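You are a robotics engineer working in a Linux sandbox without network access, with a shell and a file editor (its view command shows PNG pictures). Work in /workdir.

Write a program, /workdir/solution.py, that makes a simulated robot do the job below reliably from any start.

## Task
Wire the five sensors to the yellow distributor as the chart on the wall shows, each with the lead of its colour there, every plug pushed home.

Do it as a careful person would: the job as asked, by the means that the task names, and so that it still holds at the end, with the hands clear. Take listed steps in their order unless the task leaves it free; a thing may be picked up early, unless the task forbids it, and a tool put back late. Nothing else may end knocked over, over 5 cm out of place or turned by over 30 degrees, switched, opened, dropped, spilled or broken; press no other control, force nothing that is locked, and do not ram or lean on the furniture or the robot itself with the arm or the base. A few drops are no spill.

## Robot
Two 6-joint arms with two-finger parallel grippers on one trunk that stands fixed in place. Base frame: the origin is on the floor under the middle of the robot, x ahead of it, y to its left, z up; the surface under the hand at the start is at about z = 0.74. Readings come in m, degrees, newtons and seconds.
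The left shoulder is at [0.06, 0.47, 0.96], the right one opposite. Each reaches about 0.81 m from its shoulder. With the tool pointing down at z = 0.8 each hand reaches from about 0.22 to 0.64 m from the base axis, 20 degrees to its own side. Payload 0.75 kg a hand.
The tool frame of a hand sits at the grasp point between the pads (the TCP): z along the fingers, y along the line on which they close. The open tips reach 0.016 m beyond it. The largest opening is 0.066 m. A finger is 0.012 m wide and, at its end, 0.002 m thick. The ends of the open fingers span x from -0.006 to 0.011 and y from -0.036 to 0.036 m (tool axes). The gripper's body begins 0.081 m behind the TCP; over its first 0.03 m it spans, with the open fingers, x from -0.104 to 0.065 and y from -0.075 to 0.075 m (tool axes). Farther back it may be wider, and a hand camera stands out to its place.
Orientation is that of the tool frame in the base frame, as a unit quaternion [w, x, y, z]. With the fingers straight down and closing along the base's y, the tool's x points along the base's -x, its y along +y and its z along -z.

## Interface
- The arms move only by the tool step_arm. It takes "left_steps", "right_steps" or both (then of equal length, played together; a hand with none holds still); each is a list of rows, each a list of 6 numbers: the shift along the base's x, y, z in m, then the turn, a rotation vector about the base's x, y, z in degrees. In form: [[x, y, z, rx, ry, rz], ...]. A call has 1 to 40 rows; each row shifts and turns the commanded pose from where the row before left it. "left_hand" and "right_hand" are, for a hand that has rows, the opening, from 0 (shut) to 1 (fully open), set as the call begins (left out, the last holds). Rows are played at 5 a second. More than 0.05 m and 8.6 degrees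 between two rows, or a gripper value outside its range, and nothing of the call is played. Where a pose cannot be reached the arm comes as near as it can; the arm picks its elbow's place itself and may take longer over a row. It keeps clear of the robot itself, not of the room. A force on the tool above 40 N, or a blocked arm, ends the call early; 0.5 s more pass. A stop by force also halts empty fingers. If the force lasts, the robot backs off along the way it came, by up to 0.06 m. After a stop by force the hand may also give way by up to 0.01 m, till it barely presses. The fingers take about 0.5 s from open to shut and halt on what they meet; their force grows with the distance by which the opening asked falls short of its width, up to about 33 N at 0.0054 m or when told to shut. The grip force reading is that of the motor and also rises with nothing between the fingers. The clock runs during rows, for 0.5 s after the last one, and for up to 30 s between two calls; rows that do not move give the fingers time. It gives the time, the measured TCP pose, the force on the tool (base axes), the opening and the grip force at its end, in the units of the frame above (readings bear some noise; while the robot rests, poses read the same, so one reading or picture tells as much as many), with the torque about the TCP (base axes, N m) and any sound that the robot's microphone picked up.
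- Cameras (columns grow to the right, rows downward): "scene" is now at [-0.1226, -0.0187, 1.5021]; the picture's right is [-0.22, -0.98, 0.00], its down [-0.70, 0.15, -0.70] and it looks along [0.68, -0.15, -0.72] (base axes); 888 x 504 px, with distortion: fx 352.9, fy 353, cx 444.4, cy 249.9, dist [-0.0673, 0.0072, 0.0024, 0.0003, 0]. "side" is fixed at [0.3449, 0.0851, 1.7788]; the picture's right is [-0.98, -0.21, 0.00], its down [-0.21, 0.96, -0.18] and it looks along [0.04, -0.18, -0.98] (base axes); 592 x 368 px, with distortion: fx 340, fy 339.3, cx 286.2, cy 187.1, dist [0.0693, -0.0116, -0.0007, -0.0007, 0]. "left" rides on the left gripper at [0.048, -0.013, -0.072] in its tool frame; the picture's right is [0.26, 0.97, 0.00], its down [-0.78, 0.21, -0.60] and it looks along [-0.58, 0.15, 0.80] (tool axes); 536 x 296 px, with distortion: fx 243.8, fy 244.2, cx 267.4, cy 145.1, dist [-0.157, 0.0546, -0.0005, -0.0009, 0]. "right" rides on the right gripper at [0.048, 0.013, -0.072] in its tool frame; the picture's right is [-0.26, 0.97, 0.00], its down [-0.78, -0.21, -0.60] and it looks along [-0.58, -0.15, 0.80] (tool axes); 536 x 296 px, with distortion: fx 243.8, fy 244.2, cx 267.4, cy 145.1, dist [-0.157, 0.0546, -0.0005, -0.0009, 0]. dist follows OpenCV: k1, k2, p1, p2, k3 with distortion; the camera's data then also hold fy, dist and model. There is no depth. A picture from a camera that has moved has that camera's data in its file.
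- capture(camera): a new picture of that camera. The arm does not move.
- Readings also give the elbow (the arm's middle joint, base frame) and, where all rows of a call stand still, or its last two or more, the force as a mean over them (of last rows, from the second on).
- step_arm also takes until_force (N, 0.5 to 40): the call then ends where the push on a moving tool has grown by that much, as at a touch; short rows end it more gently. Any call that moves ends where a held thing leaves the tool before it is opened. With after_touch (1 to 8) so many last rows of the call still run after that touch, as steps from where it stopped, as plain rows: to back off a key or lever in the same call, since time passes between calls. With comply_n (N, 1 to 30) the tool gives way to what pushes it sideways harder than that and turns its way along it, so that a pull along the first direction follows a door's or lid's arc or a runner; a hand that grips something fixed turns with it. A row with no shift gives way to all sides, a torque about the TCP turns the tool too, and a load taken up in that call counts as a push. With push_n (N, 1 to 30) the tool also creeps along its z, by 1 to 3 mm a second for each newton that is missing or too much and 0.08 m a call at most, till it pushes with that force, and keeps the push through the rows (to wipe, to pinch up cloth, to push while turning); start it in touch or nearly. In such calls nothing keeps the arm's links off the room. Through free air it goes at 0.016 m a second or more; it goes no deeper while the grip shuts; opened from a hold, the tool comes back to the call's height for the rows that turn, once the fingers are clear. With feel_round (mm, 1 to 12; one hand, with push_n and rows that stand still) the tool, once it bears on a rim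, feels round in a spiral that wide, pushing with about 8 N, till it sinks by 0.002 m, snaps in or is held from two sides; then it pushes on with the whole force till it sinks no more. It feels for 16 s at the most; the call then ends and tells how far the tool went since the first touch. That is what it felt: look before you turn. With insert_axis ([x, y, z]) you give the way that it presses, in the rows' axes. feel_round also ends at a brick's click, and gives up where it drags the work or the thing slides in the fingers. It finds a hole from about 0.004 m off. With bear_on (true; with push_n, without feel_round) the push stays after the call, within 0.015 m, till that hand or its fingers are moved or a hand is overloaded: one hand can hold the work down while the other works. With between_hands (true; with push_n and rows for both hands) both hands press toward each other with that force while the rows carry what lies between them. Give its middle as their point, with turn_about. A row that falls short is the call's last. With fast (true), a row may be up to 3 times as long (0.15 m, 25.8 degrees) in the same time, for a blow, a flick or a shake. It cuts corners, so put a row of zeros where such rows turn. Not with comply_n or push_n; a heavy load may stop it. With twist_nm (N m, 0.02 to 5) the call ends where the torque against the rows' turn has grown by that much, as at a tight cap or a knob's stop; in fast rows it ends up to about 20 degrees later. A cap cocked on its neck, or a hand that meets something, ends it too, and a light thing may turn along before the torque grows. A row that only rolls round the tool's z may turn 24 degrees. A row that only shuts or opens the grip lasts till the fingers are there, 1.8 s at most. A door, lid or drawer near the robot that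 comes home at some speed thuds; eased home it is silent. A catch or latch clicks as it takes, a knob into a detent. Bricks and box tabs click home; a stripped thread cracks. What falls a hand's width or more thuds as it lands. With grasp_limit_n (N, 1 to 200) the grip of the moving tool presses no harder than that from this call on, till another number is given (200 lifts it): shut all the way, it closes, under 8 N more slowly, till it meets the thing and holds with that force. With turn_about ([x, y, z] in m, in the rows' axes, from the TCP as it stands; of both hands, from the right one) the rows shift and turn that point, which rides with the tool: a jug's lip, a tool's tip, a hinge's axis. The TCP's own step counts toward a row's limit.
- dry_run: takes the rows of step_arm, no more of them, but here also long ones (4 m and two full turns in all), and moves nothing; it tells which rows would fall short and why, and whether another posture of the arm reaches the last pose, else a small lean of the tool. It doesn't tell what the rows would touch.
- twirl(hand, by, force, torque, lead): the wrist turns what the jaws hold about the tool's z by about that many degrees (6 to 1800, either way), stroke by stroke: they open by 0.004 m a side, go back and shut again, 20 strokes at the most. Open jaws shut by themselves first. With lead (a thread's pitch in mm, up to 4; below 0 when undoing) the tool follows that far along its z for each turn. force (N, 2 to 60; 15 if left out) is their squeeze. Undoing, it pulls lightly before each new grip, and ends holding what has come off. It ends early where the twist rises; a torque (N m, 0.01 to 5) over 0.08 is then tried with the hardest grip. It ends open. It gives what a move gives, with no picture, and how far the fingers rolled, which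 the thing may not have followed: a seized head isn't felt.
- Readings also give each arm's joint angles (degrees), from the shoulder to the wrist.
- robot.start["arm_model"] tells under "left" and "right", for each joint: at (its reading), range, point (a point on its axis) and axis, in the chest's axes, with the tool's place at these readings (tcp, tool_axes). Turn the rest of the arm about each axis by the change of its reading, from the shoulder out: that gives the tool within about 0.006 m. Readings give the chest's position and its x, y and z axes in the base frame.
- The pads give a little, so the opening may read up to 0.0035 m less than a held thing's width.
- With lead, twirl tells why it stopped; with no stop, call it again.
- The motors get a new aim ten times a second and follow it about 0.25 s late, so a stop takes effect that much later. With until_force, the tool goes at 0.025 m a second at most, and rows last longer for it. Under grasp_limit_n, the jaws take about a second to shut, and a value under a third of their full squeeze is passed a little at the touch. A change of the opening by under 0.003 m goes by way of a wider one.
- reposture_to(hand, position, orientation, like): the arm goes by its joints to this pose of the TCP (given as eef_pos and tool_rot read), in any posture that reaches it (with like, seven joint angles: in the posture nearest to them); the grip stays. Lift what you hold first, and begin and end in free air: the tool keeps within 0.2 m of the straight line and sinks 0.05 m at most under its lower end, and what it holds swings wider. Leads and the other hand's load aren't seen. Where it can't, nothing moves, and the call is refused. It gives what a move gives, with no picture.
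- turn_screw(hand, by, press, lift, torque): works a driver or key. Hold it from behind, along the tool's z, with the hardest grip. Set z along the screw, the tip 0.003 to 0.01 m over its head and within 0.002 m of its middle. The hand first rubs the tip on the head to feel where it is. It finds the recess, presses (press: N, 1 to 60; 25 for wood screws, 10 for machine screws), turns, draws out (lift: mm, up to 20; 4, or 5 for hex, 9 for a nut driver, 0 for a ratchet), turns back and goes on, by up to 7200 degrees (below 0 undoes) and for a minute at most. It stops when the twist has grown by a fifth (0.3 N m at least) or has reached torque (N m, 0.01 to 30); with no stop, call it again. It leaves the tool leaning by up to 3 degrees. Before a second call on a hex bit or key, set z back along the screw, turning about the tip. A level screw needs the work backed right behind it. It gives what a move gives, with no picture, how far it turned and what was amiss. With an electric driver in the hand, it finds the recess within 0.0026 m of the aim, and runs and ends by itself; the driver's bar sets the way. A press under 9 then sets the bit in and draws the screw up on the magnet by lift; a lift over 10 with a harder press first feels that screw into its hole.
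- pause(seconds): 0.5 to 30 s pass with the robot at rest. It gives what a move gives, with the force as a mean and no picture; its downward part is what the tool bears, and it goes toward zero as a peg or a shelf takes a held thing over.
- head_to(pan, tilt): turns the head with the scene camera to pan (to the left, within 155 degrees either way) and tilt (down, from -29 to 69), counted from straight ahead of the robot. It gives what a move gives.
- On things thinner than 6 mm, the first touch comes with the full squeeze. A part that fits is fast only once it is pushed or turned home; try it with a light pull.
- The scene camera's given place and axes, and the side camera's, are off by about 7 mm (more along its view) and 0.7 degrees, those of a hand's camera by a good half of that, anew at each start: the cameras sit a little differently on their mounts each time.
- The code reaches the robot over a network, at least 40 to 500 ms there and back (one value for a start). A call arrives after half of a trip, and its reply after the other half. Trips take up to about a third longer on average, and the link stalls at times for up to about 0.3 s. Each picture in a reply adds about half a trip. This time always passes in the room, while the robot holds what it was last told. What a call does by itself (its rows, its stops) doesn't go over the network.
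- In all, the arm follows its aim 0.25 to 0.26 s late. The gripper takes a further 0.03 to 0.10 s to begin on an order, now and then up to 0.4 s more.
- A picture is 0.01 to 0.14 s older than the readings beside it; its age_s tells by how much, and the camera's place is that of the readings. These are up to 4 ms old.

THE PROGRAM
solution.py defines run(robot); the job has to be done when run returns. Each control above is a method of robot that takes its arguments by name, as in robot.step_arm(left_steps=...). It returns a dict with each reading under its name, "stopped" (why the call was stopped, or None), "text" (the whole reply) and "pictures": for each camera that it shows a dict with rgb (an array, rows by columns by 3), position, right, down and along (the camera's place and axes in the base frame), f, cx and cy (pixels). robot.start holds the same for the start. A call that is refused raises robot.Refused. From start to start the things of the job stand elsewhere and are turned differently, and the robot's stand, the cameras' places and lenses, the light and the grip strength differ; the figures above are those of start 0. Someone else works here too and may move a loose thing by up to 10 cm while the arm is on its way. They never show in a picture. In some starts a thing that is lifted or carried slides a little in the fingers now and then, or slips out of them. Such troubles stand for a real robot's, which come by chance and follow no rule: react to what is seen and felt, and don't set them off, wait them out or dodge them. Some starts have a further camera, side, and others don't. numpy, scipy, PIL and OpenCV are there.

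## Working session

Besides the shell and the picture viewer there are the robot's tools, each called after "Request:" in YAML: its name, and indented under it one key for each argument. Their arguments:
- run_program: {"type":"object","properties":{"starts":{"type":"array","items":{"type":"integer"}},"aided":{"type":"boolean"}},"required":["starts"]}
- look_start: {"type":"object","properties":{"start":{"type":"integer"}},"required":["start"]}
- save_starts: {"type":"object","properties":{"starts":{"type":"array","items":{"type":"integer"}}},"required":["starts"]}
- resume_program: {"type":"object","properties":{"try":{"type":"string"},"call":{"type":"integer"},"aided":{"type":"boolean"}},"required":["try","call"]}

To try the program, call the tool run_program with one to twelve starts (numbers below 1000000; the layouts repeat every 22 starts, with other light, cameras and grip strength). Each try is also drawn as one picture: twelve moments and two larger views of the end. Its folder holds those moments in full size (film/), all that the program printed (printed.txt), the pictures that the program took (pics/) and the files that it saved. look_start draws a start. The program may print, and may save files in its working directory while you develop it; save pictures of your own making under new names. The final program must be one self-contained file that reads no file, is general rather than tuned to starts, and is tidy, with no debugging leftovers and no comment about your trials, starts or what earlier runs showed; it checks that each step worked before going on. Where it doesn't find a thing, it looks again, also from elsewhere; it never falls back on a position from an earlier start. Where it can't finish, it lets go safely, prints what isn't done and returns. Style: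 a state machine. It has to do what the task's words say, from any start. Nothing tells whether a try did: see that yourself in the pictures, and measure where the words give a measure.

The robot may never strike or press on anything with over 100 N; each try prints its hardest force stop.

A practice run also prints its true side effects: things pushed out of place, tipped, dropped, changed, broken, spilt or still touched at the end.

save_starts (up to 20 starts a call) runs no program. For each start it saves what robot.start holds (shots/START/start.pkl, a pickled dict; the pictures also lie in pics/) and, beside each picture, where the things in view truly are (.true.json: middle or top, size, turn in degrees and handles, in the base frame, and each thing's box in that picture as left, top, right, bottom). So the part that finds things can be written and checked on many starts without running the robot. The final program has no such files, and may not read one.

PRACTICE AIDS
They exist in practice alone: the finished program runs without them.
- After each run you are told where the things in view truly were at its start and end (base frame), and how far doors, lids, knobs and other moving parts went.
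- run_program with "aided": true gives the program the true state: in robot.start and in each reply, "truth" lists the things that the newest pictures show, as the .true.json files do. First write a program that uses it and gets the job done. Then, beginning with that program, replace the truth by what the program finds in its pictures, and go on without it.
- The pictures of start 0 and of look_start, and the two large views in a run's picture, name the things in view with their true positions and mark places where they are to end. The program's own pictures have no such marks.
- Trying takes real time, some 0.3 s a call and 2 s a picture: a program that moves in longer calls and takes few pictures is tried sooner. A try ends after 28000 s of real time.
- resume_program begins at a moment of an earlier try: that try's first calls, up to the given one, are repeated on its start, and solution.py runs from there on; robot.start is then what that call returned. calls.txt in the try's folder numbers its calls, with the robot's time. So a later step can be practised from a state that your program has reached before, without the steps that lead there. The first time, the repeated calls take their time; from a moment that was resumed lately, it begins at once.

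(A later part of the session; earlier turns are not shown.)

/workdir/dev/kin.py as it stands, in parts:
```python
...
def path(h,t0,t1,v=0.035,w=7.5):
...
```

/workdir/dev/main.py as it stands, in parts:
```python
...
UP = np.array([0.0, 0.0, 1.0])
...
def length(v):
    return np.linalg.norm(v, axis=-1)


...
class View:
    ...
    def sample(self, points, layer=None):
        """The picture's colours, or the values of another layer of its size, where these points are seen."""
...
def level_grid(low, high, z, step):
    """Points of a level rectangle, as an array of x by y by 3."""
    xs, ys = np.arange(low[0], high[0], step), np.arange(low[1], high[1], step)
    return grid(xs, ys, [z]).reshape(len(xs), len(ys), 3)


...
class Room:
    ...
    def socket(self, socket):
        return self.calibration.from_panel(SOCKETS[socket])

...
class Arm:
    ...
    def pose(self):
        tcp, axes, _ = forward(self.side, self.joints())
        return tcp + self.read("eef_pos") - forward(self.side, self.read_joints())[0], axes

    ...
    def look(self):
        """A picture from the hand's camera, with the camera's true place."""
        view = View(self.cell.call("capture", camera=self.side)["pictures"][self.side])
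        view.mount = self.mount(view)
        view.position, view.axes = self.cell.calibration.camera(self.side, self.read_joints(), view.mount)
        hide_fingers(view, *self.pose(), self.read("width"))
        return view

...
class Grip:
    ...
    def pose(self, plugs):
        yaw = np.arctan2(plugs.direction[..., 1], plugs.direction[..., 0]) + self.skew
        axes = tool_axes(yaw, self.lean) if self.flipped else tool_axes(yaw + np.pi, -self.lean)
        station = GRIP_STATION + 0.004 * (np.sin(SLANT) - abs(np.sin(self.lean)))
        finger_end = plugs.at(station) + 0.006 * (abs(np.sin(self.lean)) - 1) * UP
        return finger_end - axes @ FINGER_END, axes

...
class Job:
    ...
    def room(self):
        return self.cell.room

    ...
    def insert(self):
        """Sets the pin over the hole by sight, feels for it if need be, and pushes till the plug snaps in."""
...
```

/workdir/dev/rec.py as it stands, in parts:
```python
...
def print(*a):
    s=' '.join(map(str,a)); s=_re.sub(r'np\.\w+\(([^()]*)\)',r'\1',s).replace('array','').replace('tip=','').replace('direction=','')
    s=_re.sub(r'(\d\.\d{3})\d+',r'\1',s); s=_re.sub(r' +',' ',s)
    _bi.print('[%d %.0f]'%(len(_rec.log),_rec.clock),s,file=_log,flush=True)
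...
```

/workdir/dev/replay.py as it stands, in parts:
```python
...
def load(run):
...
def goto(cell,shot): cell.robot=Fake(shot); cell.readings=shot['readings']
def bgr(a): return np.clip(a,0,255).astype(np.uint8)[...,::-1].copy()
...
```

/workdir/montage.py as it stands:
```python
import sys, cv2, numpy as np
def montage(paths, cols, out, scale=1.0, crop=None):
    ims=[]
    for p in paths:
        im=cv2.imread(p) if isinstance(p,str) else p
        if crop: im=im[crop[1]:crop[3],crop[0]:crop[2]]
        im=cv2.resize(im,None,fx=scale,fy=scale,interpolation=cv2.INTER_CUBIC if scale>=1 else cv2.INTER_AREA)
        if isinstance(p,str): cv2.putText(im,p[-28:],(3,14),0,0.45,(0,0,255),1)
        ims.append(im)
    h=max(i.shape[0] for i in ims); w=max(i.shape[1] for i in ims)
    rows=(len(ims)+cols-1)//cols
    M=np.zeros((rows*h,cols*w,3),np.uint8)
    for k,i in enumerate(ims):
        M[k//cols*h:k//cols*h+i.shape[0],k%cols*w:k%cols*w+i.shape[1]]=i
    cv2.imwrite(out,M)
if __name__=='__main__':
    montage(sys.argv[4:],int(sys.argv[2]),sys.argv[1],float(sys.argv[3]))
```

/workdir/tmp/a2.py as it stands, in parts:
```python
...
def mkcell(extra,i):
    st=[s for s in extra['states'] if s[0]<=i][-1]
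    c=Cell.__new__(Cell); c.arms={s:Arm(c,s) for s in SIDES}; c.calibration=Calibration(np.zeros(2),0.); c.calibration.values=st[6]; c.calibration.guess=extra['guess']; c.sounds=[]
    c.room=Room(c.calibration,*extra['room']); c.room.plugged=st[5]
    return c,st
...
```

```bash
cd /workdir; cat src/7_job.py; cat dev/rec.py dev/devrun.py dev/exp2.py build.py tmp/ed.py
```

```text
# ---------------------------------------------------------------- the job

MOST_STEPS = 450
MOST_SETBACKS = 40
MOST_TILT = np.radians(59)
BEARINGS = (0.0, 0.6, -0.6)
STEEP_LEANS = np.radians([85, 75, 65, 55])


class Job:
    """The state machine.  Each state does one step, checks it and gives the next state."""

    def __init__(self, robot):
        self.cell = Cell(robot)
        self.wiring = {}
        self.setbacks = Counter()
        self.colour = self.planner = None
        self.socket = self.anchor = None    # where the plug in hand goes, and where the lead's other plug is in
        self.spots, self.plugs = [], []     # where to look for the lead's free plugs, and those found
        self.plug = self.grip = self.then = None
        self.held = self.azimuth = self.other_end = None
        self.looks = 0                      # pictures taken in this search
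        self.unchecked = {}                 # for each plug still to be inspected, how often it has been looked at
        self.pressed = Counter()

    def run(self):
        state = self.survey
        for _ in range(MOST_STEPS):
            try:
                state = state()
            except Setback as setback:
                print(f"Setback: {setback}.")
                self.setbacks[self.colour] += 1
                state = self.recover
            if state is None or sum(self.setbacks.values()) > MOST_SETBACKS:
                break
        self.free_hands()
        for colour in LEAD_COLOURS:
            if not self.wiring or self.open_ends(colour):
                print(f"Not done: the {colour} lead is not plugged in at both ends.")

    # Helpers

    @property
    def room(self):
        return self.cell.room

    @property
    def arm(self):
        return self.grip.arm

    def open_ends(self, colour):
        return [socket for socket in self.wiring[colour] if socket not in self.room.plugged]

    def aim_at(self, socket):
        other, = set(self.wiring[self.colour]) - {socket}
        self.socket, self.anchor = socket, other if other in self.room.plugged else None

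    def fits_socket(self):
        """Whether the plug, as it is held, can be pushed into its socket with the hand well over the other leads."""
        return (0.017 < stands_out(self.held) < 0.034 and self.held.direction[0] < np.sin(MOST_TILT)
                and insertion_options(self.arm, self.held, self.socket)[1].max() > -0.2)

    def search_from(self, hints):
        """Sets the search going: first where the free plugs are thought to be, then all over the table."""
        low, high = self.room.table_corners()
        spots = grid([0.26, high[0] - 0.09], np.linspace(low[1] + 0.14, high[1] - 0.11, 6), [LYING_Z])
        if self.anchor is not None:
            spots = spots[length(spots - self.room.socket(self.anchor)) < 0.33]
        centre = hints[0] if hints else self.room.socket(self.socket)
        self.spots = hints + sorted(spots, key=lambda spot: length(spot - centre))
        self.looks = 0
        return self.find

    def take_standing(self, socket, leans):
        """Grips the plug in a socket, which from then on counts as open; tells whether a plug was there."""
        self.colour = self.room.plugged.pop(socket)
        self.aim_at(socket)
        self.grip, self.azimuth = self.planner.standing_grip(socket, leans)
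        print("standing", self.arm.side, np.degrees([self.grip.lean, self.azimuth]))
        try:
            self.cell.use(self.arm)
            self.held = grip_standing(self.grip, socket, self.azimuth)
        except Setback:
            self.room.plugged[socket] = self.colour
            raise
        if self.held is None:
            back_off(self.arm)
        return self.held is not None

    def free_hands(self):
        """Lays down what is held, opens the hands and takes them out of the way, as far as that goes."""
        for arm in self.cell.arms.values() if self.room else ():
            if arm.holding:
                with suppress(Setback):
                    place = self.planner.reseating_place(arm, arm.joints(), self.anchor, self.other_end)
                    if place is None:
                        arm.touch_down(0.3)
                    else:
                        lay_flat(Grip(arm), place, 0.9)
            with suppress(Setback):
                if arm.read("width") < 0.05 or arm.pose()[0][2] < 0.85:
                    let_go(arm, 0.03 * (UP - arm.pose()[1][:, 2]))
                arm.rest()

    # States

    def survey(self):
        self.wiring = self.cell.survey()
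        return self.calibrate

    def calibrate(self):
        for arm in sorted(self.cell.arms.values(), key=lambda arm: length(SHOULDER[arm.side] - self.room.socket(8))):
            if self.cell.calibration.agreeing(arm.side) < 5:
                self.cell.calibrate(arm)
        return self.choose

    def choose(self):
        """Takes up the lead that is half done, or else the one with the best prospects, and picks its next socket."""
        waiting = [colour for colour in self.wiring if self.open_ends(colour)]
        if not waiting or "pop" in self.cell.sounds:
            self.cell.sounds.clear()
            self.unchecked = dict.fromkeys(self.room.plugged, 0)
            return self.inspect
        self.cell.use(None)
        view = self.cell.scene(-6, 48)
        layers = surface_layers(view)
        options = []
        for colour in waiting:
            planner = Planner(self.cell, view, layers, colour, self.setbacks[colour])
            hints = self.room.traces(deepcopy(view), colour)
            for socket in self.open_ends(colour):
                other, = set(self.wiring[colour]) - {socket}
                merit = 6.0 if other in self.room.plugged else planner.first_merit(socket, other, hints[0])
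                options.append((merit - 0.7 * self.setbacks[colour] + planner.chance(), colour, socket, planner, hints))
        print("options", [(o[1], o[2], round(float(o[0]), 2)) for o in options])
        _, self.colour, socket, self.planner, hints = max(options, key=lambda option: option[0])
        self.aim_at(socket)
        if self.anchor is not None and self.setbacks[self.colour] % 5 == 4:
            return self.unplug
        return self.search_from(hints)

    def find(self):
        """Looks for the lead's free plugs at the next spot, with a hand's camera."""
        if not self.spots:
            if self.anchor is not None:
                return self.unplug
            raise Setback(f"no plug of the {self.colour} lead is found where it can be gripped")
        spot = self.spots.pop(0)
        view = self.cell.look_down(spot, (-0.4, 0.1)[self.looks % 2] + self.planner.chance())
        plugs = [] if view is None else self.room.plugs_in(view, self.colour, spot - 0.17, spot + 0.17)
        print("seen", spot[:2], [(plug.at(GRIP_STATION)[:2], round(float(plug.score), 2)) for plug in plugs])
        least = max(0.27, 0.5 - 0.06 * self.setbacks[self.colour] - 0.06 * min(self.looks, 2))
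        self.looks += 1
        if plugs and 0.27 < plugs[0].score <= least and self.looks < 3:
            self.spots.insert(0, plugs[0].at(GRIP_STATION))
        plugs = [plug for plug in plugs if plug.score > max(least, 0.7 * plugs[0].score)]
        self.plugs = [fit_lying(view, plug) for plug in plugs[:len(self.open_ends(self.colour))]]
        for plug in self.plugs:
            plug.score = finger_room(view, plug)
        return self.plan if self.plugs else self.find

    def plan(self):
        """Chooses a plug and a grip: a slanted one if it can be had, else one that leads to it."""
        for self.plug, self.grip, then in self.planner.grips(self.plugs, self.socket)[:12]:
            joints = self.grip.joints(self.plug)
            self.other_end = self.plug.at(0.15) if self.anchor is None else self.room.socket(self.anchor)
            if then == "carry":
                self.then = self.carry
            elif then == "reseat" and self.planner.reseating_place(self.arm, joints, self.anchor, self.other_end):
                self.then = self.reseat
            elif self.planner.handing_place(self.grip.squared(), joints, self.anchor, self.socket):
                self.then = self.hand_on
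            else:
                continue
            return self.take
        return self.find

    def take(self):
        print("take", self.arm.side, np.degrees([self.grip.lean, self.grip.skew]), self.grip.flipped, self.plug, self.then.__name__)
        self.cell.use(self.arm)
        self.plug = approach_plug(self.grip, self.colour, self.plug)
        self.held = shut_on_plug(self.grip, self.colour, self.plug)
        self.grip = self.grip.squared()
        self.tether()
        return self.then

    def tether(self):
        self.arm.anchor = None if self.anchor is None else self.room.socket(self.anchor) + 0.037 * UP

    def reseat(self):
        """Turns the plug in the fingers to the slanted hold by laying it flat with the hand at that slant."""
        place = self.planner.reseating_place(self.arm, self.arm.joints(), self.anchor, self.other_end)
        if place is None:
            raise Setback(f"there is no place to turn the {self.colour} plug in the fingers")
        print("reseat at", place)
        self.grip = Grip(self.arm)
        self.planner.setbacks += 1
        lay_flat(self.grip, place, 0.82 if length(place.tip - self.arm.pose()[0]) < 0.1 else 0.9)
        for loosen in (False, True):
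            if loosen:
                self.arm.hold(3, opening=0.016)
            self.arm.hold(4, opening=0.0, grasp_limit_n=FULL_GRIP)
            self.held = held_plug(self.arm, self.arm.look(), self.grip.hold())
            print("reseated", self.held.tip * 1e3, self.held.direction, self.held.score, stands_out(self.held), self.arm.read("gripper_force"))
            if self.fits_socket() and (loosen or self.held.direction[0] < np.sin(MOST_TILT - 0.07)):
                return self.carry
        let_go(self.arm, 0.04 * UP)
        self.setbacks[self.colour] += 1
        return self.search_from([place.at(GRIP_STATION)])

    def hand_on(self):
        """Leaves the plug where the other arm, or another grip, can take it."""
        place = self.planner.handing_place(self.grip, self.arm.joints(), self.anchor, self.socket)
        if place is None:
            raise Setback(f"there is no place to leave the {self.colour} plug")
        print("hand on at", place)
        self.planner.setbacks += 1
        floor = 0.9
        if self.anchor is None:
            start, free = self.planner.hanging(self.arm, place.at(0.25), self.grip.pose(place)[1],
                                               -0.055 * place.direction - 0.325 * UP)
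            if free:
                trail(self.arm, start, self.grip.joints(place, 0.04))
                floor = 0.0
        lay_flat(self.grip, place, floor)
        let_go(self.arm, 0.04 * UP)
        return self.search_from([place.at(GRIP_STATION)])

    def carry(self):
        """Takes the held plug, turned upright, over its socket."""
        azimuths, ease = insertion_options(self.arm, self.held, self.socket)
        axes = upright_axes(self.held, azimuths)
        goals = inverse(self.arm.side, self.room.socket(self.socket) + 0.03 * UP - axes @ self.held.tip, axes)
        turn = np.nan_to_num(np.abs(goals - self.arm.joints()).max(-1))
        best = (ease - 0.1 * turn - 0.2 * np.abs(azimuths - self.planner.chance())).argmax()
        self.azimuth = azimuths[best]
        print("carry", np.degrees(self.azimuth), ease[best], np.degrees(goals[best] - self.arm.joints()))
        if ease[best] < -0.3:
            return self.reseat
        if self.anchor is None:
            second, = set(self.wiring[self.colour]) - {self.socket}
            place, start = self.planner.landing(self.arm, self.held, self.azimuth, self.socket, second)
            print("landing", place)
            trail(self.arm, start, goals[best])
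            self.other_end = place.at(GRIP_STATION)
        else:
            self.arm.travel(goals[best], floor=0.9, stride=0.025)
        return self.insert

    def insert(self):
        """Sets the pin over the hole by sight, feels for it if need be, and pushes till the plug snaps in."""
        for ahead in (0.0, -0.002, 0.002):
            self.held = held_plug(self.arm, self.arm.look(), self.held)
            print("hover", self.held.tip * 1e3, self.held.direction, self.held.score, np.degrees(self.azimuth))
            if not self.fits_socket():
                return self.reseat
            azimuths, ease = insertion_options(self.arm, self.held, self.socket)
            self.azimuth = azimuths[(np.minimum(ease, 0.3) - 0.8 * np.abs(azimuths - self.azimuth)).argmax()]
            self.held, mouth = line_up(self.arm, self.held, self.socket, self.azimuth)
            if not self.fits_socket():
                return self.reseat
            axes = upright_axes(self.held, self.azimuth)
            start = mouth + ahead * heading(self.azimuth) - axes @ self.held.tip
            self.arm.settle(start + 0.004 * UP, axes, 0.001)
            if push_home(self.arm, start):
                return self.release
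            self.arm.shift((start[2] + 0.03 - self.arm.pose()[0][2]) * UP, stride=0.008)
        raise Setback(f"the {self.colour} plug doesn't go in")

    def release(self):
        self.room.plugged[self.socket] = self.colour
        back_off(self.arm)
        if not self.open_ends(self.colour):
            return self.choose
        self.aim_at(*self.open_ends(self.colour))
        return self.search_from([self.other_end])

    def unplug(self):
        """Pulls the plugged end out again, so that the lead can be lifted and its free plug laid anew."""
        self.setbacks[self.colour] += 1
        self.planner.setbacks += 1
        if not self.take_standing(self.anchor, [SLANT]):
            return self.choose
        self.other_end = self.room.socket(self.socket)
        heard = len(self.cell.sounds)
        self.arm.shift(0.035 * UP, stride=0.004)
        del self.cell.sounds[heard:]
        return self.carry

    def inspect(self):
        """Looks at the next plug, and at those near it, from one side after the other till it is seen to be home."""
        if not self.unchecked:
            return self.choose if any(map(self.open_ends, self.wiring)) else None
        self.socket = min(self.unchecked)
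        if self.unchecked[self.socket] == len(BEARINGS):
            return self.press
        view = self.cell.look_across(self.room.socket(self.socket) + 0.015 * UP, BEARINGS[self.unchecked[self.socket]])
        self.unchecked[self.socket] += 1
        self.unchecked = {socket: looks for socket, looks in self.unchecked.items()
                          if view is None or not seems_home(view, self.room.socket(socket))}
        return self.inspect

    def press(self):
        """Grips a doubtful plug from above and pushes it home again; all plugs are then inspected anew."""
        socket = self.socket
        del self.unchecked[socket]
        if self.pressed[socket] == 2:
            return self.inspect
        self.pressed[socket] += 1
        if self.take_standing(socket, STEEP_LEANS):
            self.room.plugged[socket] = self.colour
            height = self.arm.pose()[0][2]
            self.arm.hold(8, push_n=16, insert_axis=DOWNWARD)
            print("pressed", (height - self.arm.pose()[0][2]) * 1e3)
            back_off(self.arm)
        self.unchecked = dict.fromkeys(self.room.plugged, 0)
        return self.inspect

    def recover(self):
        self.free_hands()
        if not self.wiring:
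            return self.survey
        return self.calibrate


def run(robot):
    Job(robot).run()
import pickle as _pk, time as _tm, traceback as _tb, builtins as _bi, re as _re, datetime as _dt
np.set_printoptions(precision=3,suppress=True,linewidth=200)
_log=None; _rec=None; WALL_LIMIT=3300
def _now(): return _dt.datetime.now().timestamp()
_t0=_now()
class _Out(BaseException): pass
def print(*a):
    s=' '.join(map(str,a)); s=_re.sub(r'np\.\w+\(([^()]*)\)',r'\1',s).replace('array','').replace('tip=','').replace('direction=','')
    s=_re.sub(r'(\d\.\d{3})\d+',r'\1',s); s=_re.sub(r' +',' ',s)
    _bi.print('[%d %.0f]'%(len(_rec.log),_rec.clock),s,file=_log,flush=True)
class Rec:
    def __init__(s,r): s.r=r; s.start=r.start; s.Refused=r.Refused; s.log=[]; s.clock=0; s.truth=r.start.get('truth'); s.extra={}
    def __getattr__(s,n):
        def f(**k):
            if _now()-_t0>WALL_LIMIT or s.clock>2*WALL_LIMIT or len(s.log)>1500: raise _Out()
            r=getattr(s.r,n)(**k); s.clock=r.get('clock',s.clock); s.truth=r.get('truth',s.truth)
            s.log.append((n,k,{a:b for a,b in r.items() if a!='pictures'}))
            x=' | '.join(l for l in r['text'].split('\n') if not l.startswith(("stops so far",'clock','left_','right_','chest','head pan','left joints','right joints')))
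            x=x.replace('; the commanded pose is now the measured one','').replace(' hand)',')').replace('tool went since the first touch','went').replace('approached as far as the arm can','')
            if n=='step_arm' and x and 'changed by as much' not in x: print('     >',x[:300])
            return r
        return f
def recorded(fn):
    def run(robot):
        global _log,_rec,_t0
        _t0=_now()
        _log=open('log.txt','w'); _rec=Rec(robot)
        try: fn(_rec); print('END')
        except _Out: print('WATCHDOG')
        except Exception: _tb.print_exc(file=_log); _bi.print('CRASH')
        finally:
            print('wall %.0f cpu %.0f'%(_now()-_t0,_tm.process_time())); _pk.dump((_rec.log,_rec.extra),open('log.pkl','wb'))
    return run
MOST_SETBACKS=10
def _wrap(name):
    f=getattr(Job,name)
    def g(self,*a):
        print('==',name,self.colour,self.socket,'' if name!='choose' else 'wall %.0f cpu %.0f'%(_now()-_t0,_tm.process_time()))
        _rec.extra.setdefault('states',[]).append((len(_rec.log),name,self.colour,self.socket,self.anchor,dict(self.room.plugged) if self.room else {},self.cell.calibration.values.copy(),self.held and (self.held.tip,self.held.direction)))
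        if self.room: _rec.extra['room']=(self.room.low,self.room.high); _rec.extra['guess']=self.cell.calibration.guess
        r=f(self,*a)
        if name in('release','hand_on') and _rec.truth and self.colour:
            print('   truth',[(t['centre'],t.get('yaw'),t.get('tilt')) for t in _rec.truth if t['name']==self.colour+' plug'])
        if name in('release','press','inspect') and _rec.truth:
            bad=[(k,round((t['centre'][2]-SOCKETS[k,2])*1e3),t.get('tilt')) for k,col in self.room.plugged.items() for t in _rec.truth if t['name']==col+' plug' and length(np.array(t['centre'])-self.room.socket(k)-0.013*UP)<0.03 and (t['centre'][2]-SOCKETS[k,2]>0.0145 or t.get('tilt',0)>5)]
            if bad: print('   LOOSE',bad)
        if name=='calibrate': print(self.cell.calibration.values[:4],[self.cell.calibration.agreeing(s) for s in SIDES],len(self.cell.calibration.sightings))
        return r
    g.__name__=name
    setattr(Job,name,g)
for _n in ('survey calibrate choose find plan take reseat hand_on carry insert release unplug inspect press recover'.split()): _wrap(_n)
run=recorded(run)

def restore(robot):
    job=Job(robot); c=job.cell
    c.calibration.values=np.array([0.41850834721515723, -0.14265965897182478, -0.000981936990020215, -0.0014223442090052951, 0.02002662679861492, 0.0033709377273911873, -0.0036848340893846274, -0.061375841792268265, 0.012865583928273005, 0.01773123558277021, -0.006944023083402305, 0.002937780892104284, 0.0016956503701361179, 0.0016113326955594792, -0.000533388983326609, -0.003434565628111062, -0.0017044903064921209, 0.0007588368997720317, 0.00198154897361943, 0.001790183963170092, 0.00046405285832275235, -0.0005851636419950331, -5.701714542948361e-05, -0.0002563850479569189, 0.004209742999312798, -0.01302249471006971, 0.00044277639860620867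, -0.005763753366278458, 0.003164410449010244, -0.005676686869014791, -0.004384903691342711, 0.0006750067507186468, -0.0007985863980175412, 0.004782263559244453, -0.0009511447129448434, 0.0018454040133751375, 0.001116002424584993, 0.0006679521358414289, 0.002028233816275098, 0.00023877407721362387]); c.calibration.guess=np.array([0.42879404165082885, -0.1405789919096996, 0.0, -0.009367587803192223, 0.0, 0.0, 0.0, 0.0, 0.0, 0.0, 0.0, 0.0, 0.0, 0.0, 0.0, 0.0, 0.0, 0.0, 0.0, 0.0, 0.0, 0.0, 0.0, 0.0, 0.0, 0.0, 0.0, 0.0, 0.0, 0.0, 0.0, 0.0, 0.0, 0.0, 0.0, 0.0, 0.0, 0.0, 0.0, 0.0]); c.calibration.agreeing=lambda side:7
    room=[np.array(a) for a in [[-0.2027940416508288, -0.49199999999999977], [0.22120595834917162, 0.5000000000000011]]]
    c.room=Room(c.calibration,*room); c.room.plugged={9: 'grey', 1: 'grey', 7: 'blue', 0: 'blue', 6: 'yellow'}
    job.wiring={'yellow':(6,2),'blue':(7,0),'orange':(8,4),'grey':(9,1),'black':(10,5)}
    _rec.extra['states']=[(0,'x',None,None,None,dict(c.room.plugged),c.calibration.values,None)]; _rec.extra['room']=room; _rec.extra['guess']=c.calibration.guess
    return job


def tr(tag):
    print(tag,[(t['name'][:3],t['centre'],t.get('tilt')) for t in _rec.truth if 'plug' in t['name'] and t['centre'][2]>0.76])
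def exp(robot):
    job=restore(robot); c=job.cell; R=c.arms['right']; L=c.arms['left']
    c.room.plugged[2]='yellow'
    R.holding=False; R.hold(3,opening=GRIP_OPENING,grasp_limit_n=FULL_GRIP)
    R.shift(0.04*UP,stride=0.01); R.look(); tr('up')
    R.shift(0.01*UP-0.037*R.pose()[1][:,2],stride=0.012); R.look(); tr('back')
    R.rest(); view=c.scene(-6,48); job.planner=Planner(c,view,surface_layers(view),'grey',0)
    for k in (9,1,7,0,2,6):
        job.socket=k; job.unchecked={k:3}
        try: job.press()
        except Setback as e: print(e); job.free_hands()
        job.arm.look(); tr('pressed %d'%k)
    st=job.inspect; job.unchecked=dict.fromkeys(c.room.plugged,0)
    while st==job.inspect and job.unchecked:
        st=st(); print(job.unchecked)
run=recorded(exp)
import glob,sys
src=''.join(open(f).read() for f in sorted(glob.glob('/workdir/src/[0-9]*.py')))
open('/workdir/dev/main.py','w').write(src)
if len(sys.argv)>1:
    extra='' if sys.argv[1]=='final' else ''.join('\n\n'+open(f'/workdir/dev/{a}.py').read() for a in sys.argv[1:])
    open('/workdir/solution.py','w').write(src+extra)
def sub(f,a,b):
    f='/workdir/src/'+f; s=open(f).read(); assert s.count(a)==1,(f,a,s.count(a)); open(f,'w').write(s.replace(a,b))
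def between(f,a,z,b):
    f='/workdir/src/'+f; s=open(f).read(); assert s.count(a)==1,(f,a,s.count(a)); i=s.index(a); j=s.index(z,i+1); open(f,'w').write(s[:i]+b+s[j:])
```

```bash
cd /workdir; export OMP_NUM_THREADS=1; cat dev/rises.py dev/replay.py tmp/a2.py dev/show.py dev/lg.sh; python dev/rises.py 016 | cut -c1-170
```

```text
"rises.py NNN: attributes each rise of a seated plug to the call"
import sys; sys.path.insert(0,'/workdir/tmp')
from a2 import *
import glob, collections
W={'yellow':(6,2),'blue':(7,0),'orange':(8,4),'grey':(9,1),'black':(10,5)}
def kind(n,k):
    if n!='step_arm': return n
    rows=np.array(k.get('left_steps') or k.get('right_steps'))
    if 'feel_round' in k: return 'feel%d'%k['push_n']
    if 'push_n' in k: return 'push'
    if 'until_force' in k: return 'touch'
    if not rows.any(): return 'grip%s'%round(k.get('left_hand',k.get('right_hand',-1)),1)
    if not rows[:,3:].any(): return 'up' if not rows[:,:2].any() else 'shift'
    return 'settle' if not rows[-1].any() else 'travel'
if __name__=='__main__':
  tot=collections.defaultdict(list); snaps=[]; nosn=[]
  for run in sorted(glob.glob(f'/workdir/runs/{sys.argv[1]}_*'),key=lambda r:int(r.split('start')[-1])):
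    run=run.split('/')[-1]; log,extra=pickle.load(open(f'/workdir/runs/{run}/log.pkl','rb')); states=extra['states']; c,_=mkcell(extra,1e9); last={}
    for i,(n,k,r) in enumerate(log,1):
        st=[q for q in states if q[0]<i][-1]
        for col,ss in W.items():
            ps=[x for x in r.get('truth') or [] if x['name']==col+' plug']
            for s in ss:
                near=[x for x in ps if length(np.array(x['centre'])-c.room.socket(s)-0.015*UP)<0.016]
                if not near and len(ps)<2: continue
                h=round((near[0]['centre'][2]-SOCKETS[s,2])*1e3) if near else 99
                h0,i0=last.get(s,(99,0)); last[s]=(h,i)
                if st[3]==s and st[1]=='insert' and n=='step_arm' and h0>15:
                    (snaps if 'snap' in str(r.get('heard')) else nosn).append(h)
                if h0<=19 and h>h0 and h>13 and not(st[1]=='unplug' and st[4]==s) :
                    who='own' if st[3]==s and st[1] in('insert','release','press') else 'mate' if st[2]==col else 'other'
                    tot[who,st[1],kind(n,k) if i-i0==1 else '?'].append('%s/%d:p%d%s'%(run.split('start')[1],i,s,'OUT' if h>21 else '+%d'%(h-h0)))
  for k,v in sorted(tot.items()): print(*k,len(v),' '.join(v)[:330])
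  print('snap',sorted(collections.Counter(snaps).items()),'none',sorted(collections.Counter(nosn).items())[:6])
"offline access to a recorded run"
import sys,pickle,json,glob,os; sys.path.insert(0,'/workdir/dev'); sys.path.insert(0,'/workdir')
import cv2,numpy as np
from montage import montage
np.set_printoptions(precision=2,suppress=True,linewidth=190)
def load(run):
    "yields (index, camera, picture dict, readings, truth)"
    log,extra=pickle.load(open(f'/workdir/runs/{run}/log.pkl','rb'))
    files=sorted(f for f in glob.glob(f'/workdir/runs/{run}/pics/*.png') if not os.path.basename(f).startswith('000')); out=[]; s=None
    files.sort(key=lambda f:int(os.path.basename(f).split('_')[0]))
    for i,(n,k,r) in enumerate(log):
        if 'left_eef_pos' in r: s=r
        if n=='capture':
            f=files[len(out)]; assert k['camera'] in f,(f,k)
            out.append(dict(i=i+1,cam=k['camera'],file=f,readings=s,truth=r.get('truth')))
    return out,log,extra
def pic(f):
    d=json.load(open(f[:-4]+'.json')); d['rgb']=cv2.imread(f)[...,::-1].copy(); return d
class Fake:
    Refused=Exception
    def __init__(s,shot): s.shot=shot; s.start=shot['readings']
    def capture(s,camera): return {'pictures':{camera:pic(s.shot['file'])}}
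def goto(cell,shot): cell.robot=Fake(shot); cell.readings=shot['readings']
def bgr(a): return np.clip(a,0,255).astype(np.uint8)[...,::-1].copy()
def draw(v,plug,size=70,scale=3,text=''):
    import main
    w,P,N=main.plug_outline(v,plug); F=main.plug_frame(v,plug.tip[None],plug.direction[None])[0]; px=v.pixels(plug.tip+P.reshape(-1,3)@F)
    c=v.pixels(plug.at(0.024)); half=max(size*0.25,0.034*v.focal[0]/np.linalg.norm(plug.at(0.024)-v.position)); k=size*scale/2/half
    A=np.array([[k,0,size*scale/2-k*c[0]],[0,k,size*scale/2-k*c[1]]]); im=cv2.warpAffine(bgr(255*(v.image/255)**0.8),A,(size*scale,)*2,flags=cv2.INTER_CUBIC)
    for p in px@A[:,:2].T+A[:,2]: cv2.circle(im,(int(p[0]*16),int(p[1]*16)),10,(255,0,255),-1,cv2.LINE_AA,4)
    cv2.putText(im,text,(2,11),0,.38,(0,0,255)); return im
import sys; sys.path.insert(0,'/workdir/dev')
from replay import *
import main,re
from main import *
def mkcell(extra,i):
    st=[s for s in extra['states'] if s[0]<=i][-1]
    c=Cell.__new__(Cell); c.arms={s:Arm(c,s) for s in SIDES}; c.calibration=Calibration(np.zeros(2),0.); c.calibration.values=st[6]; c.calibration.guess=extra['guess']; c.sounds=[]
    c.room=Room(c.calibration,*extra['room']); c.room.plugged=st[5]
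    return c,st
def events(run,key):
    out=[]
    for l in open(f'/workdir/runs/{run}/log.txt'):
        m=re.match(r'\[(\d+) \d+\] +'+key+' (.*)',l)
        if m: out.append((int(m[1]),m[2]))
    return out
def nums(s): return np.array([float(x) for x in re.findall(r'-?\d+\.?\d*(?:e-?\d+)?',s)])
if __name__=='__main__':
    run=sys.argv[1]; want=[int(a) for a in sys.argv[2:]]
    shots,log,extra=load(run); by={s['i']:s for s in shots}
    ims=[]
    hov=events(run,'hover')
    for i in want:
        s=by[i]; c,st=mkcell(extra,i); goto(c,s); arm=c.arms[s['cam']]; v=arm.look()
        h=nums([e for e in hov if e[0]<=i][-1][1]); held=Plug(h[:3]/1e3,unit(h[3:6]))
        p=held.from_tool(*arm.pose())
        print(i,(p.tip-c.room.socket(st[3]))*1e3,p.direction)
        im=draw(v,p,size=110,scale=4,text=str(i)); ims.append(im)
    cv2.imwrite('/workdir/tmp/v.png',np.vstack([np.hstack(ims[k:k+3]) for k in range(0,len(ims),3)]))
"show.py RUN i j k ... : montage of the captures at or after these call numbers"
from replay import *
shots,log,extra=load(sys.argv[1]); ims=[]
for a in sys.argv[2:]:
    s=next(s for s in shots if s['i']>=int(a)); im=cv2.imread(s['file']); im=(255*(im/255)**.8).astype(np.uint8)
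    if im.shape[1]!=536: im=cv2.resize(im,(536,296),interpolation=cv2.INTER_AREA)
    cv2.putText(im,'%d %s'%(s['i'],s['cam']),(2,14),0,.5,(0,0,255)); ims.append(im)
ims+=[ims[0]*0]*(-len(ims)%3)
cv2.imwrite('/workdir/tmp/v.png',np.vstack([np.hstack(ims[k:k+3]) for k in range(0,len(ims),3)]))
#!/bin/bash
# compact log
grep -v " options \|== plan\|== take\|\] width\|== calibrate\|== carry\|== insert\|the right went\|the left went\|== reseat\|\] near\|\] eased" /workdir/runs/$1/log.txt | sed 's/Plug(//; s/ score=//; s/[()]//g; s/\[ /[/g; s/\(depth [^]]*\]\).*/\1/' | cut -c1-${2:-150}
mate carry travel 7 2/107:p9+1 4/471:p1OUT 9/784:p6OUT 11/678:p9OUT 16/436:p4OUT 16/666:p4+1 16/667:p4OUT
mate choose travel 10 2/123:p1+1 4/110:p9+2 4/110:p1+1 4/111:p9OUT 4/111:p1+1 8/294:p10+1 8/294:p5+1 10/215:p9+1 10/215:p1+1 14/134:p6+1
mate insert feel8 1 2/530:p7+1
mate inspect travel 1 8/436:p7OUT
mate recover shift 1 14/137:p6+1
mate recover travel 2 14/138:p6+1 14/138:p2+1
mate reseat travel 4 5/259:p8+1 13/290:p8OUT 13/478:p10+1 16/684:p4OUT
other carry travel 11 2/172:p9+3 4/471:p8OUT 4/471:p4OUT 5/367:p4+1 10/358:p10OUT 10/358:p5OUT 11/677:p7+1 11/677:p0OUT 11/678:p8OUT 11/678:p4OUT 11/679:p7+2
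other find travel 6 5/245:p7+1 6/387:p6OUT 6/387:p2+1 6/388:p2+1 8/404:p6+1 11/693:p7+1
other insert feel8 2 9/727:p4+1 14/470:p7+1
other insert settle 7 2/174:p9+1 2/453:p9+1 2/479:p6+1 9/686:p1+1 9/737:p1+1 9/752:p1+1 10/363:p5OUT
other insert up 1 9/729:p4+1
other press grip0.0 1 10/446:p2+1
other press push 1 13/524:p2+1
other press settle 1 16/480:p0+1
other press up 1 5/637:p2+1
other release grip0.4 2 2/457:p9+1 15/625:p5+1
other release shift 9 2/183:p9+1 2/351:p9+1 2/490:p6+1 6/385:p6+3 6/385:p2+1 8/402:p6+1 11/511:p5+1 14/473:p7+1 14/473:p8+1
other release up 5 6/386:p6+1 11/692:p7+1 14/474:p7+2 14/474:p8+1 15/627:p9+1
other reseat settle 1 16/535:p9+1
other reseat travel 5 2/165:p1+1 5/270:p9+1 11/491:p9OUT 11/491:p1+1 15/340:p9+1
other take grip0.0 1 11/941:p6+1
other unplug up 1 4/470:p4+1
own insert feel18 1 5/241:p8+2
own insert settle 5 9/185:p8OUT 9/646:p2+1 9/647:p2OUT 9/731:p2OUT 11/627:p9OUT
own insert up 13 9/183:p8+1 9/635:p2OUT 9/644:p2+1 9/729:p2+1 9/746:p2OUT 11/117:p5OUT 11/132:p5OUT 11/422:p8OUT 11/435:p8OUT 11/625:p9+2 11/636:p9+1 16/301:p0OUT 16/682:
own press grip0.0 4 5/610:p8+2 15/692:p1+1 15/715:p1+1 16/481:p1+1
own press grip0.4 3 6/472:p1+1 10/448:p1+1 15/717:p1+1
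own press up 1 5/614:p8+1
own release grip0.4 6 4/439:p1+1 9/572:p5+1 13/76:p6+1 13/403:p0+1 13/465:p10+1 16/707:p4+1
own release shift 11 2/121:p1+1 5/243:p8+1 5/557:p2+1 8/402:p7+1 8/434:p0+1 9/573:p5+2 10/213:p1+1 11/220:p2+1 11/691:p1+1 13/171:p1+1 16/357:p4+1
own release up 1 6/386:p0+1
snap [(13, 60), (14, 51), (15, 9)] none [(15, 16), (16, 18), (17, 8), (18, 7), (19, 25), (20, 35)]
```

```bash
cd /workdir; nproc; free -g; df -h . | tail -1; ls runs | tail -14; ls runs/016_start2 | head; for s in 2 4 5 6 8 9 10 11 13 14 15 16; do echo -n "$s: "; grep -o '== [a-z_]*' runs/016_start$s/log.txt | sort | uniq -c | awk '{printf "%s=%s ",$3,$1}'; echo; done
```

```text
2
               total        used        free      shared  buff/cache   available
Mem:               3           0           3           0           0           3
Swap:              0           0           0
/dev/vda        252G  2.7G   79G   4% /
014_start12
015_start12
016_start10
016_start11
016_start13
016_start14
016_start15
016_start16
016_start2
016_start4
016_start5
016_start6
016_start8
016_start9
calls.txt
film
film.png
log.pkl
log.txt
pics
printed.txt
solution.py
2: calibrate=3 carry=14 choose=8 find=13 hand_on=1 insert=14 inspect=7 plan=13 recover=2 release=10 reseat=12 survey=1 take=13 
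4: calibrate=8 carry=12 choose=15 find=41 hand_on=1 insert=12 inspect=33 plan=23 press=6 recover=7 release=12 reseat=9 survey=1 take=20 unplug=2 
5: calibrate=4 carry=13 choose=9 find=26 hand_on=1 insert=13 inspect=27 plan=14 press=4 recover=3 release=11 reseat=8 survey=1 take=14 unplug=1 
6: calibrate=4 carry=11 choose=10 find=17 hand_on=1 insert=10 inspect=18 plan=16 press=1 recover=3 release=10 reseat=8 survey=1 take=15 
8: calibrate=2 carry=11 choose=10 find=14 hand_on=1 insert=11 inspect=36 plan=13 press=1 recover=1 release=11 reseat=6 survey=1 take=13 
9: calibrate=8 carry=19 choose=12 find=21 hand_on=2 insert=17 plan=20 recover=7 release=9 reseat=12 survey=1 take=20 unplug=1 
10: calibrate=2 carry=13 choose=9 find=30 hand_on=1 insert=13 inspect=42 plan=20 press=8 recover=1 release=13 reseat=6 survey=1 take=15 unplug=1 
11: calibrate=8 carry=17 choose=17 find=43 insert=16 inspect=53 plan=20 press=6 recover=7 release=14 reseat=11 survey=1 take=20 unplug=2 
13: calibrate=1 carry=11 choose=6 find=14 hand_on=3 insert=11 inspect=12 plan=14 press=1 release=10 reseat=8 survey=1 take=14 
14: calibrate=4 carry=10 choose=9 find=14 hand_on=2 insert=10 inspect=6 plan=14 recover=3 release=10 reseat=8 survey=1 take=14 
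15: calibrate=1 carry=13 choose=6 find=26 hand_on=8 insert=13 inspect=18 plan=24 press=3 release=10 reseat=9 survey=1 take=19 
16: calibrate=9 carry=15 choose=14 find=32 hand_on=1 insert=14 inspect=16 plan=22 press=2 recover=8 release=11 reseat=9 survey=1 take=18 unplug=2 
```

```bash
cd /workdir; export OMP_NUM_THREADS=1; cat > tmp/ev.py <<'E'
"ev.py RUN call ...: last look-down picture before the call, with the TCP's way drawn in, and the picture after"
import sys; sys.path.insert(0,'/workdir/tmp')
from a2 import *
rows_=[]
for a in sys.argv[1:]:
    s,i=a.split('/'); i=int(i); run=s if '_' in s else '016_start'+s
    shots,log,extra=load(run); st=[q for q in extra['states'] if q[0]<i][-1]
    f=[q for q in extra['states'] if q[0]<i and q[1]=='plan'][-1]
    before=[x for x in shots if x['i']<=f[0]][-1]; after=next(x for x in shots if x['i']>=i)
    c,_=mkcell(extra,i); goto(c,before); v=c.arms[before['cam']].look()
    o=c.calibration.values[:2]; pts=level_grid(o+[-0.2,-0.36],o+[0.2,0.36],0.755,0.001)[::-1,::-1]
    im=bgr(255*(v.sample(pts)/255)**.8)
    def px(p): return (int((o[1]+0.36-p[1])*1e3),int((o[0]+0.2-p[0])*1e3))
    out=[]
    for j in range(st[0]+1,i+1):
        n,k,r=log[j-1]
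        if n!='step_arm': continue
        side='left' if 'left_steps' in k else 'right'; R=np.array(k[side+'_steps']); prev=[x[2] for x in log[:j-1] if 'left_eef_pos' in x[2]][-1]
        c.readings=prev; p=c.arms[side].pose()[0]+np.vstack([np.zeros(3),np.cumsum(R[:,:3],0)])
        for u,w in zip(p,p[1:]): cv2.line(im,px(u),px(w),(255,0,255) if j==i else (255,255,0),1,cv2.LINE_AA)
        if st[4] is not None: out.append((j,round(length(p-c.room.socket(st[4])-0.037*UP).max(),3),round(p[:,2].max(),3),int(np.abs(R[:,5].sum()))))
    print(a,st[1:6],out)
    cv2.putText(im,a+' '+str(st[2]),(2,14),0,.5,(0,0,255))
    b=cv2.resize((255*(cv2.imread(after['file'])/255)**.8).astype(np.uint8),(720,400))
    rows_.append(np.hstack([im[:400,:720],b]))
cv2.imwrite('/workdir/tmp/v.png',np.vstack(rows_))
E
python tmp/ev.py 9/784 16/436 13/290; python - <<'E'
import pickle
log,extra=pickle.load(open('/workdir/runs/016_start2/log.pkl','rb'))
print(sorted({t['name'] for x in log for t in x[2].get('truth') or []}))
E
```

```text
['black lead', 'black plug', 'blue lead', 'blue plug', 'door', 'grey lead', 'grey plug', 'orange lead', 'orange plug', 'yellow lead', 'yellow plug']Traceback (most recent call last):
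  File "/workdir/tmp/ev.py", line 9, in <module>
    before=[x for x in shots if x['i']<=f[0]][-1]; after=next(x for x in shots if x['i']>=i)
                                                         ~~~~^^^^^^^^^^^^^^^^^^^^^^^^^^^^^^^
StopIteration
```

View /workdir/tmp/v.png

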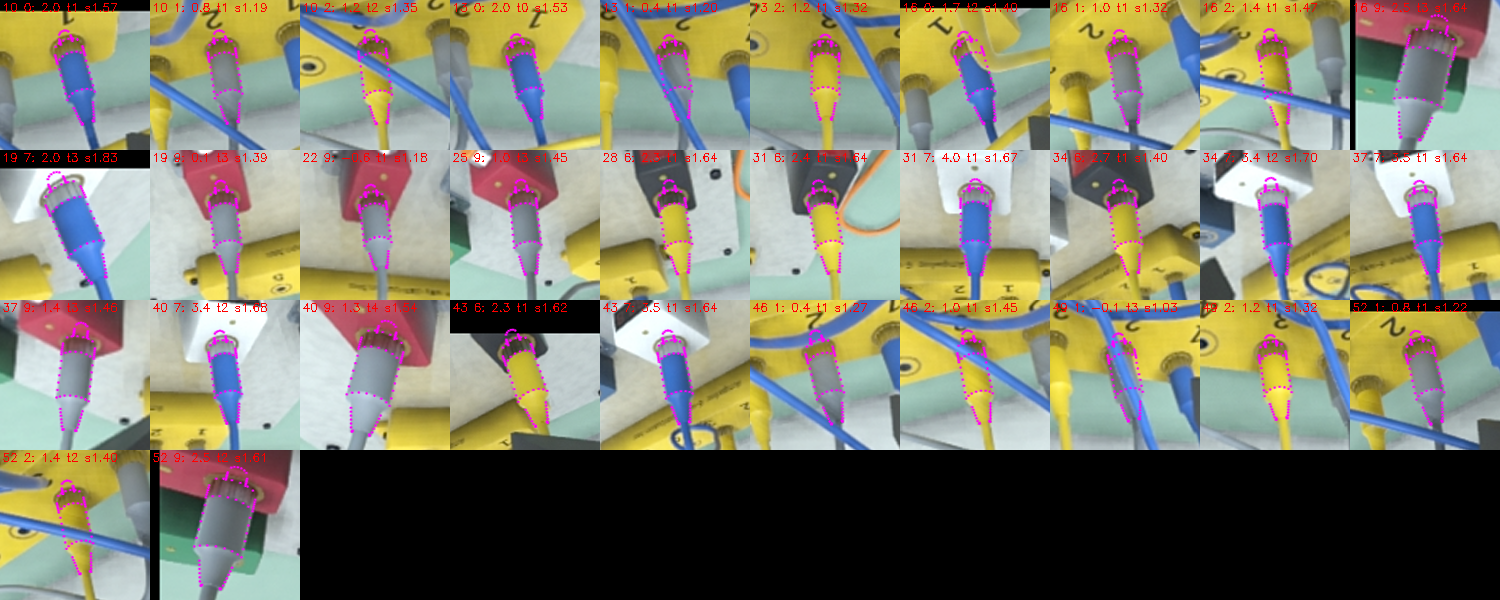

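```bash
cd /workdir; export OMP_NUM_THREADS=1; sed -i "s/after=next(x for x in shots if x\['i'\]>=i)/after=next((x for x in shots if x['i']>=i),shots[-1])/" tmp/ev.py; python tmp/ev.py 9/784 16/436 13/290 && python - <<'E'
import pickle
log,extra=pickle.load(open('/workdir/runs/016_start2/log.pkl','rb'))
print([t for t in log[300][2].get('truth') or [] if 'lead' in t['name']][:2])
E
```

```text
9/784 ('carry', 'yellow', 6, None, {9: 'grey', 1: 'grey', 8: 'orange', 4: 'orange', 0: 'blue', 7: 'blue', 10: 'black', 5: 'black'}) []
16/436 ('carry', 'orange', 4, None, {10: 'black', 5: 'black', 6: 'yellow', 2: 'yellow', 9: 'grey', 1: 'grey', 7: 'blue', 0: 'blue'}) []
13/290 ('reseat', 'orange', 8, 4, {6: 'yellow', 2: 'yellow', 9: 'grey', 1: 'grey', 4: 'orange'}) [(290, np.float64(0.187), np.float64(0.902), 6)]
[{'name': 'yellow lead', 'centre': [0.427, -0.113, 0.848], 'corners': [[0.369, -0.062, 0.822], [0.483, -0.175, 0.826], [0.485, -0.174, 0.807], [0.369, -0.062, 0.822]], 'top_z': 0.878}, {'name': 'blue lead', 'centre': [0.318, 0.1, 0.743], 'corners': [[0.261, 0.169, 0.746], [0.307, 0.04, 0.742], [0.344, 0.045, 0.742], [0.355, 0.179, 0.746]], 'top_z': 0.746}]
```

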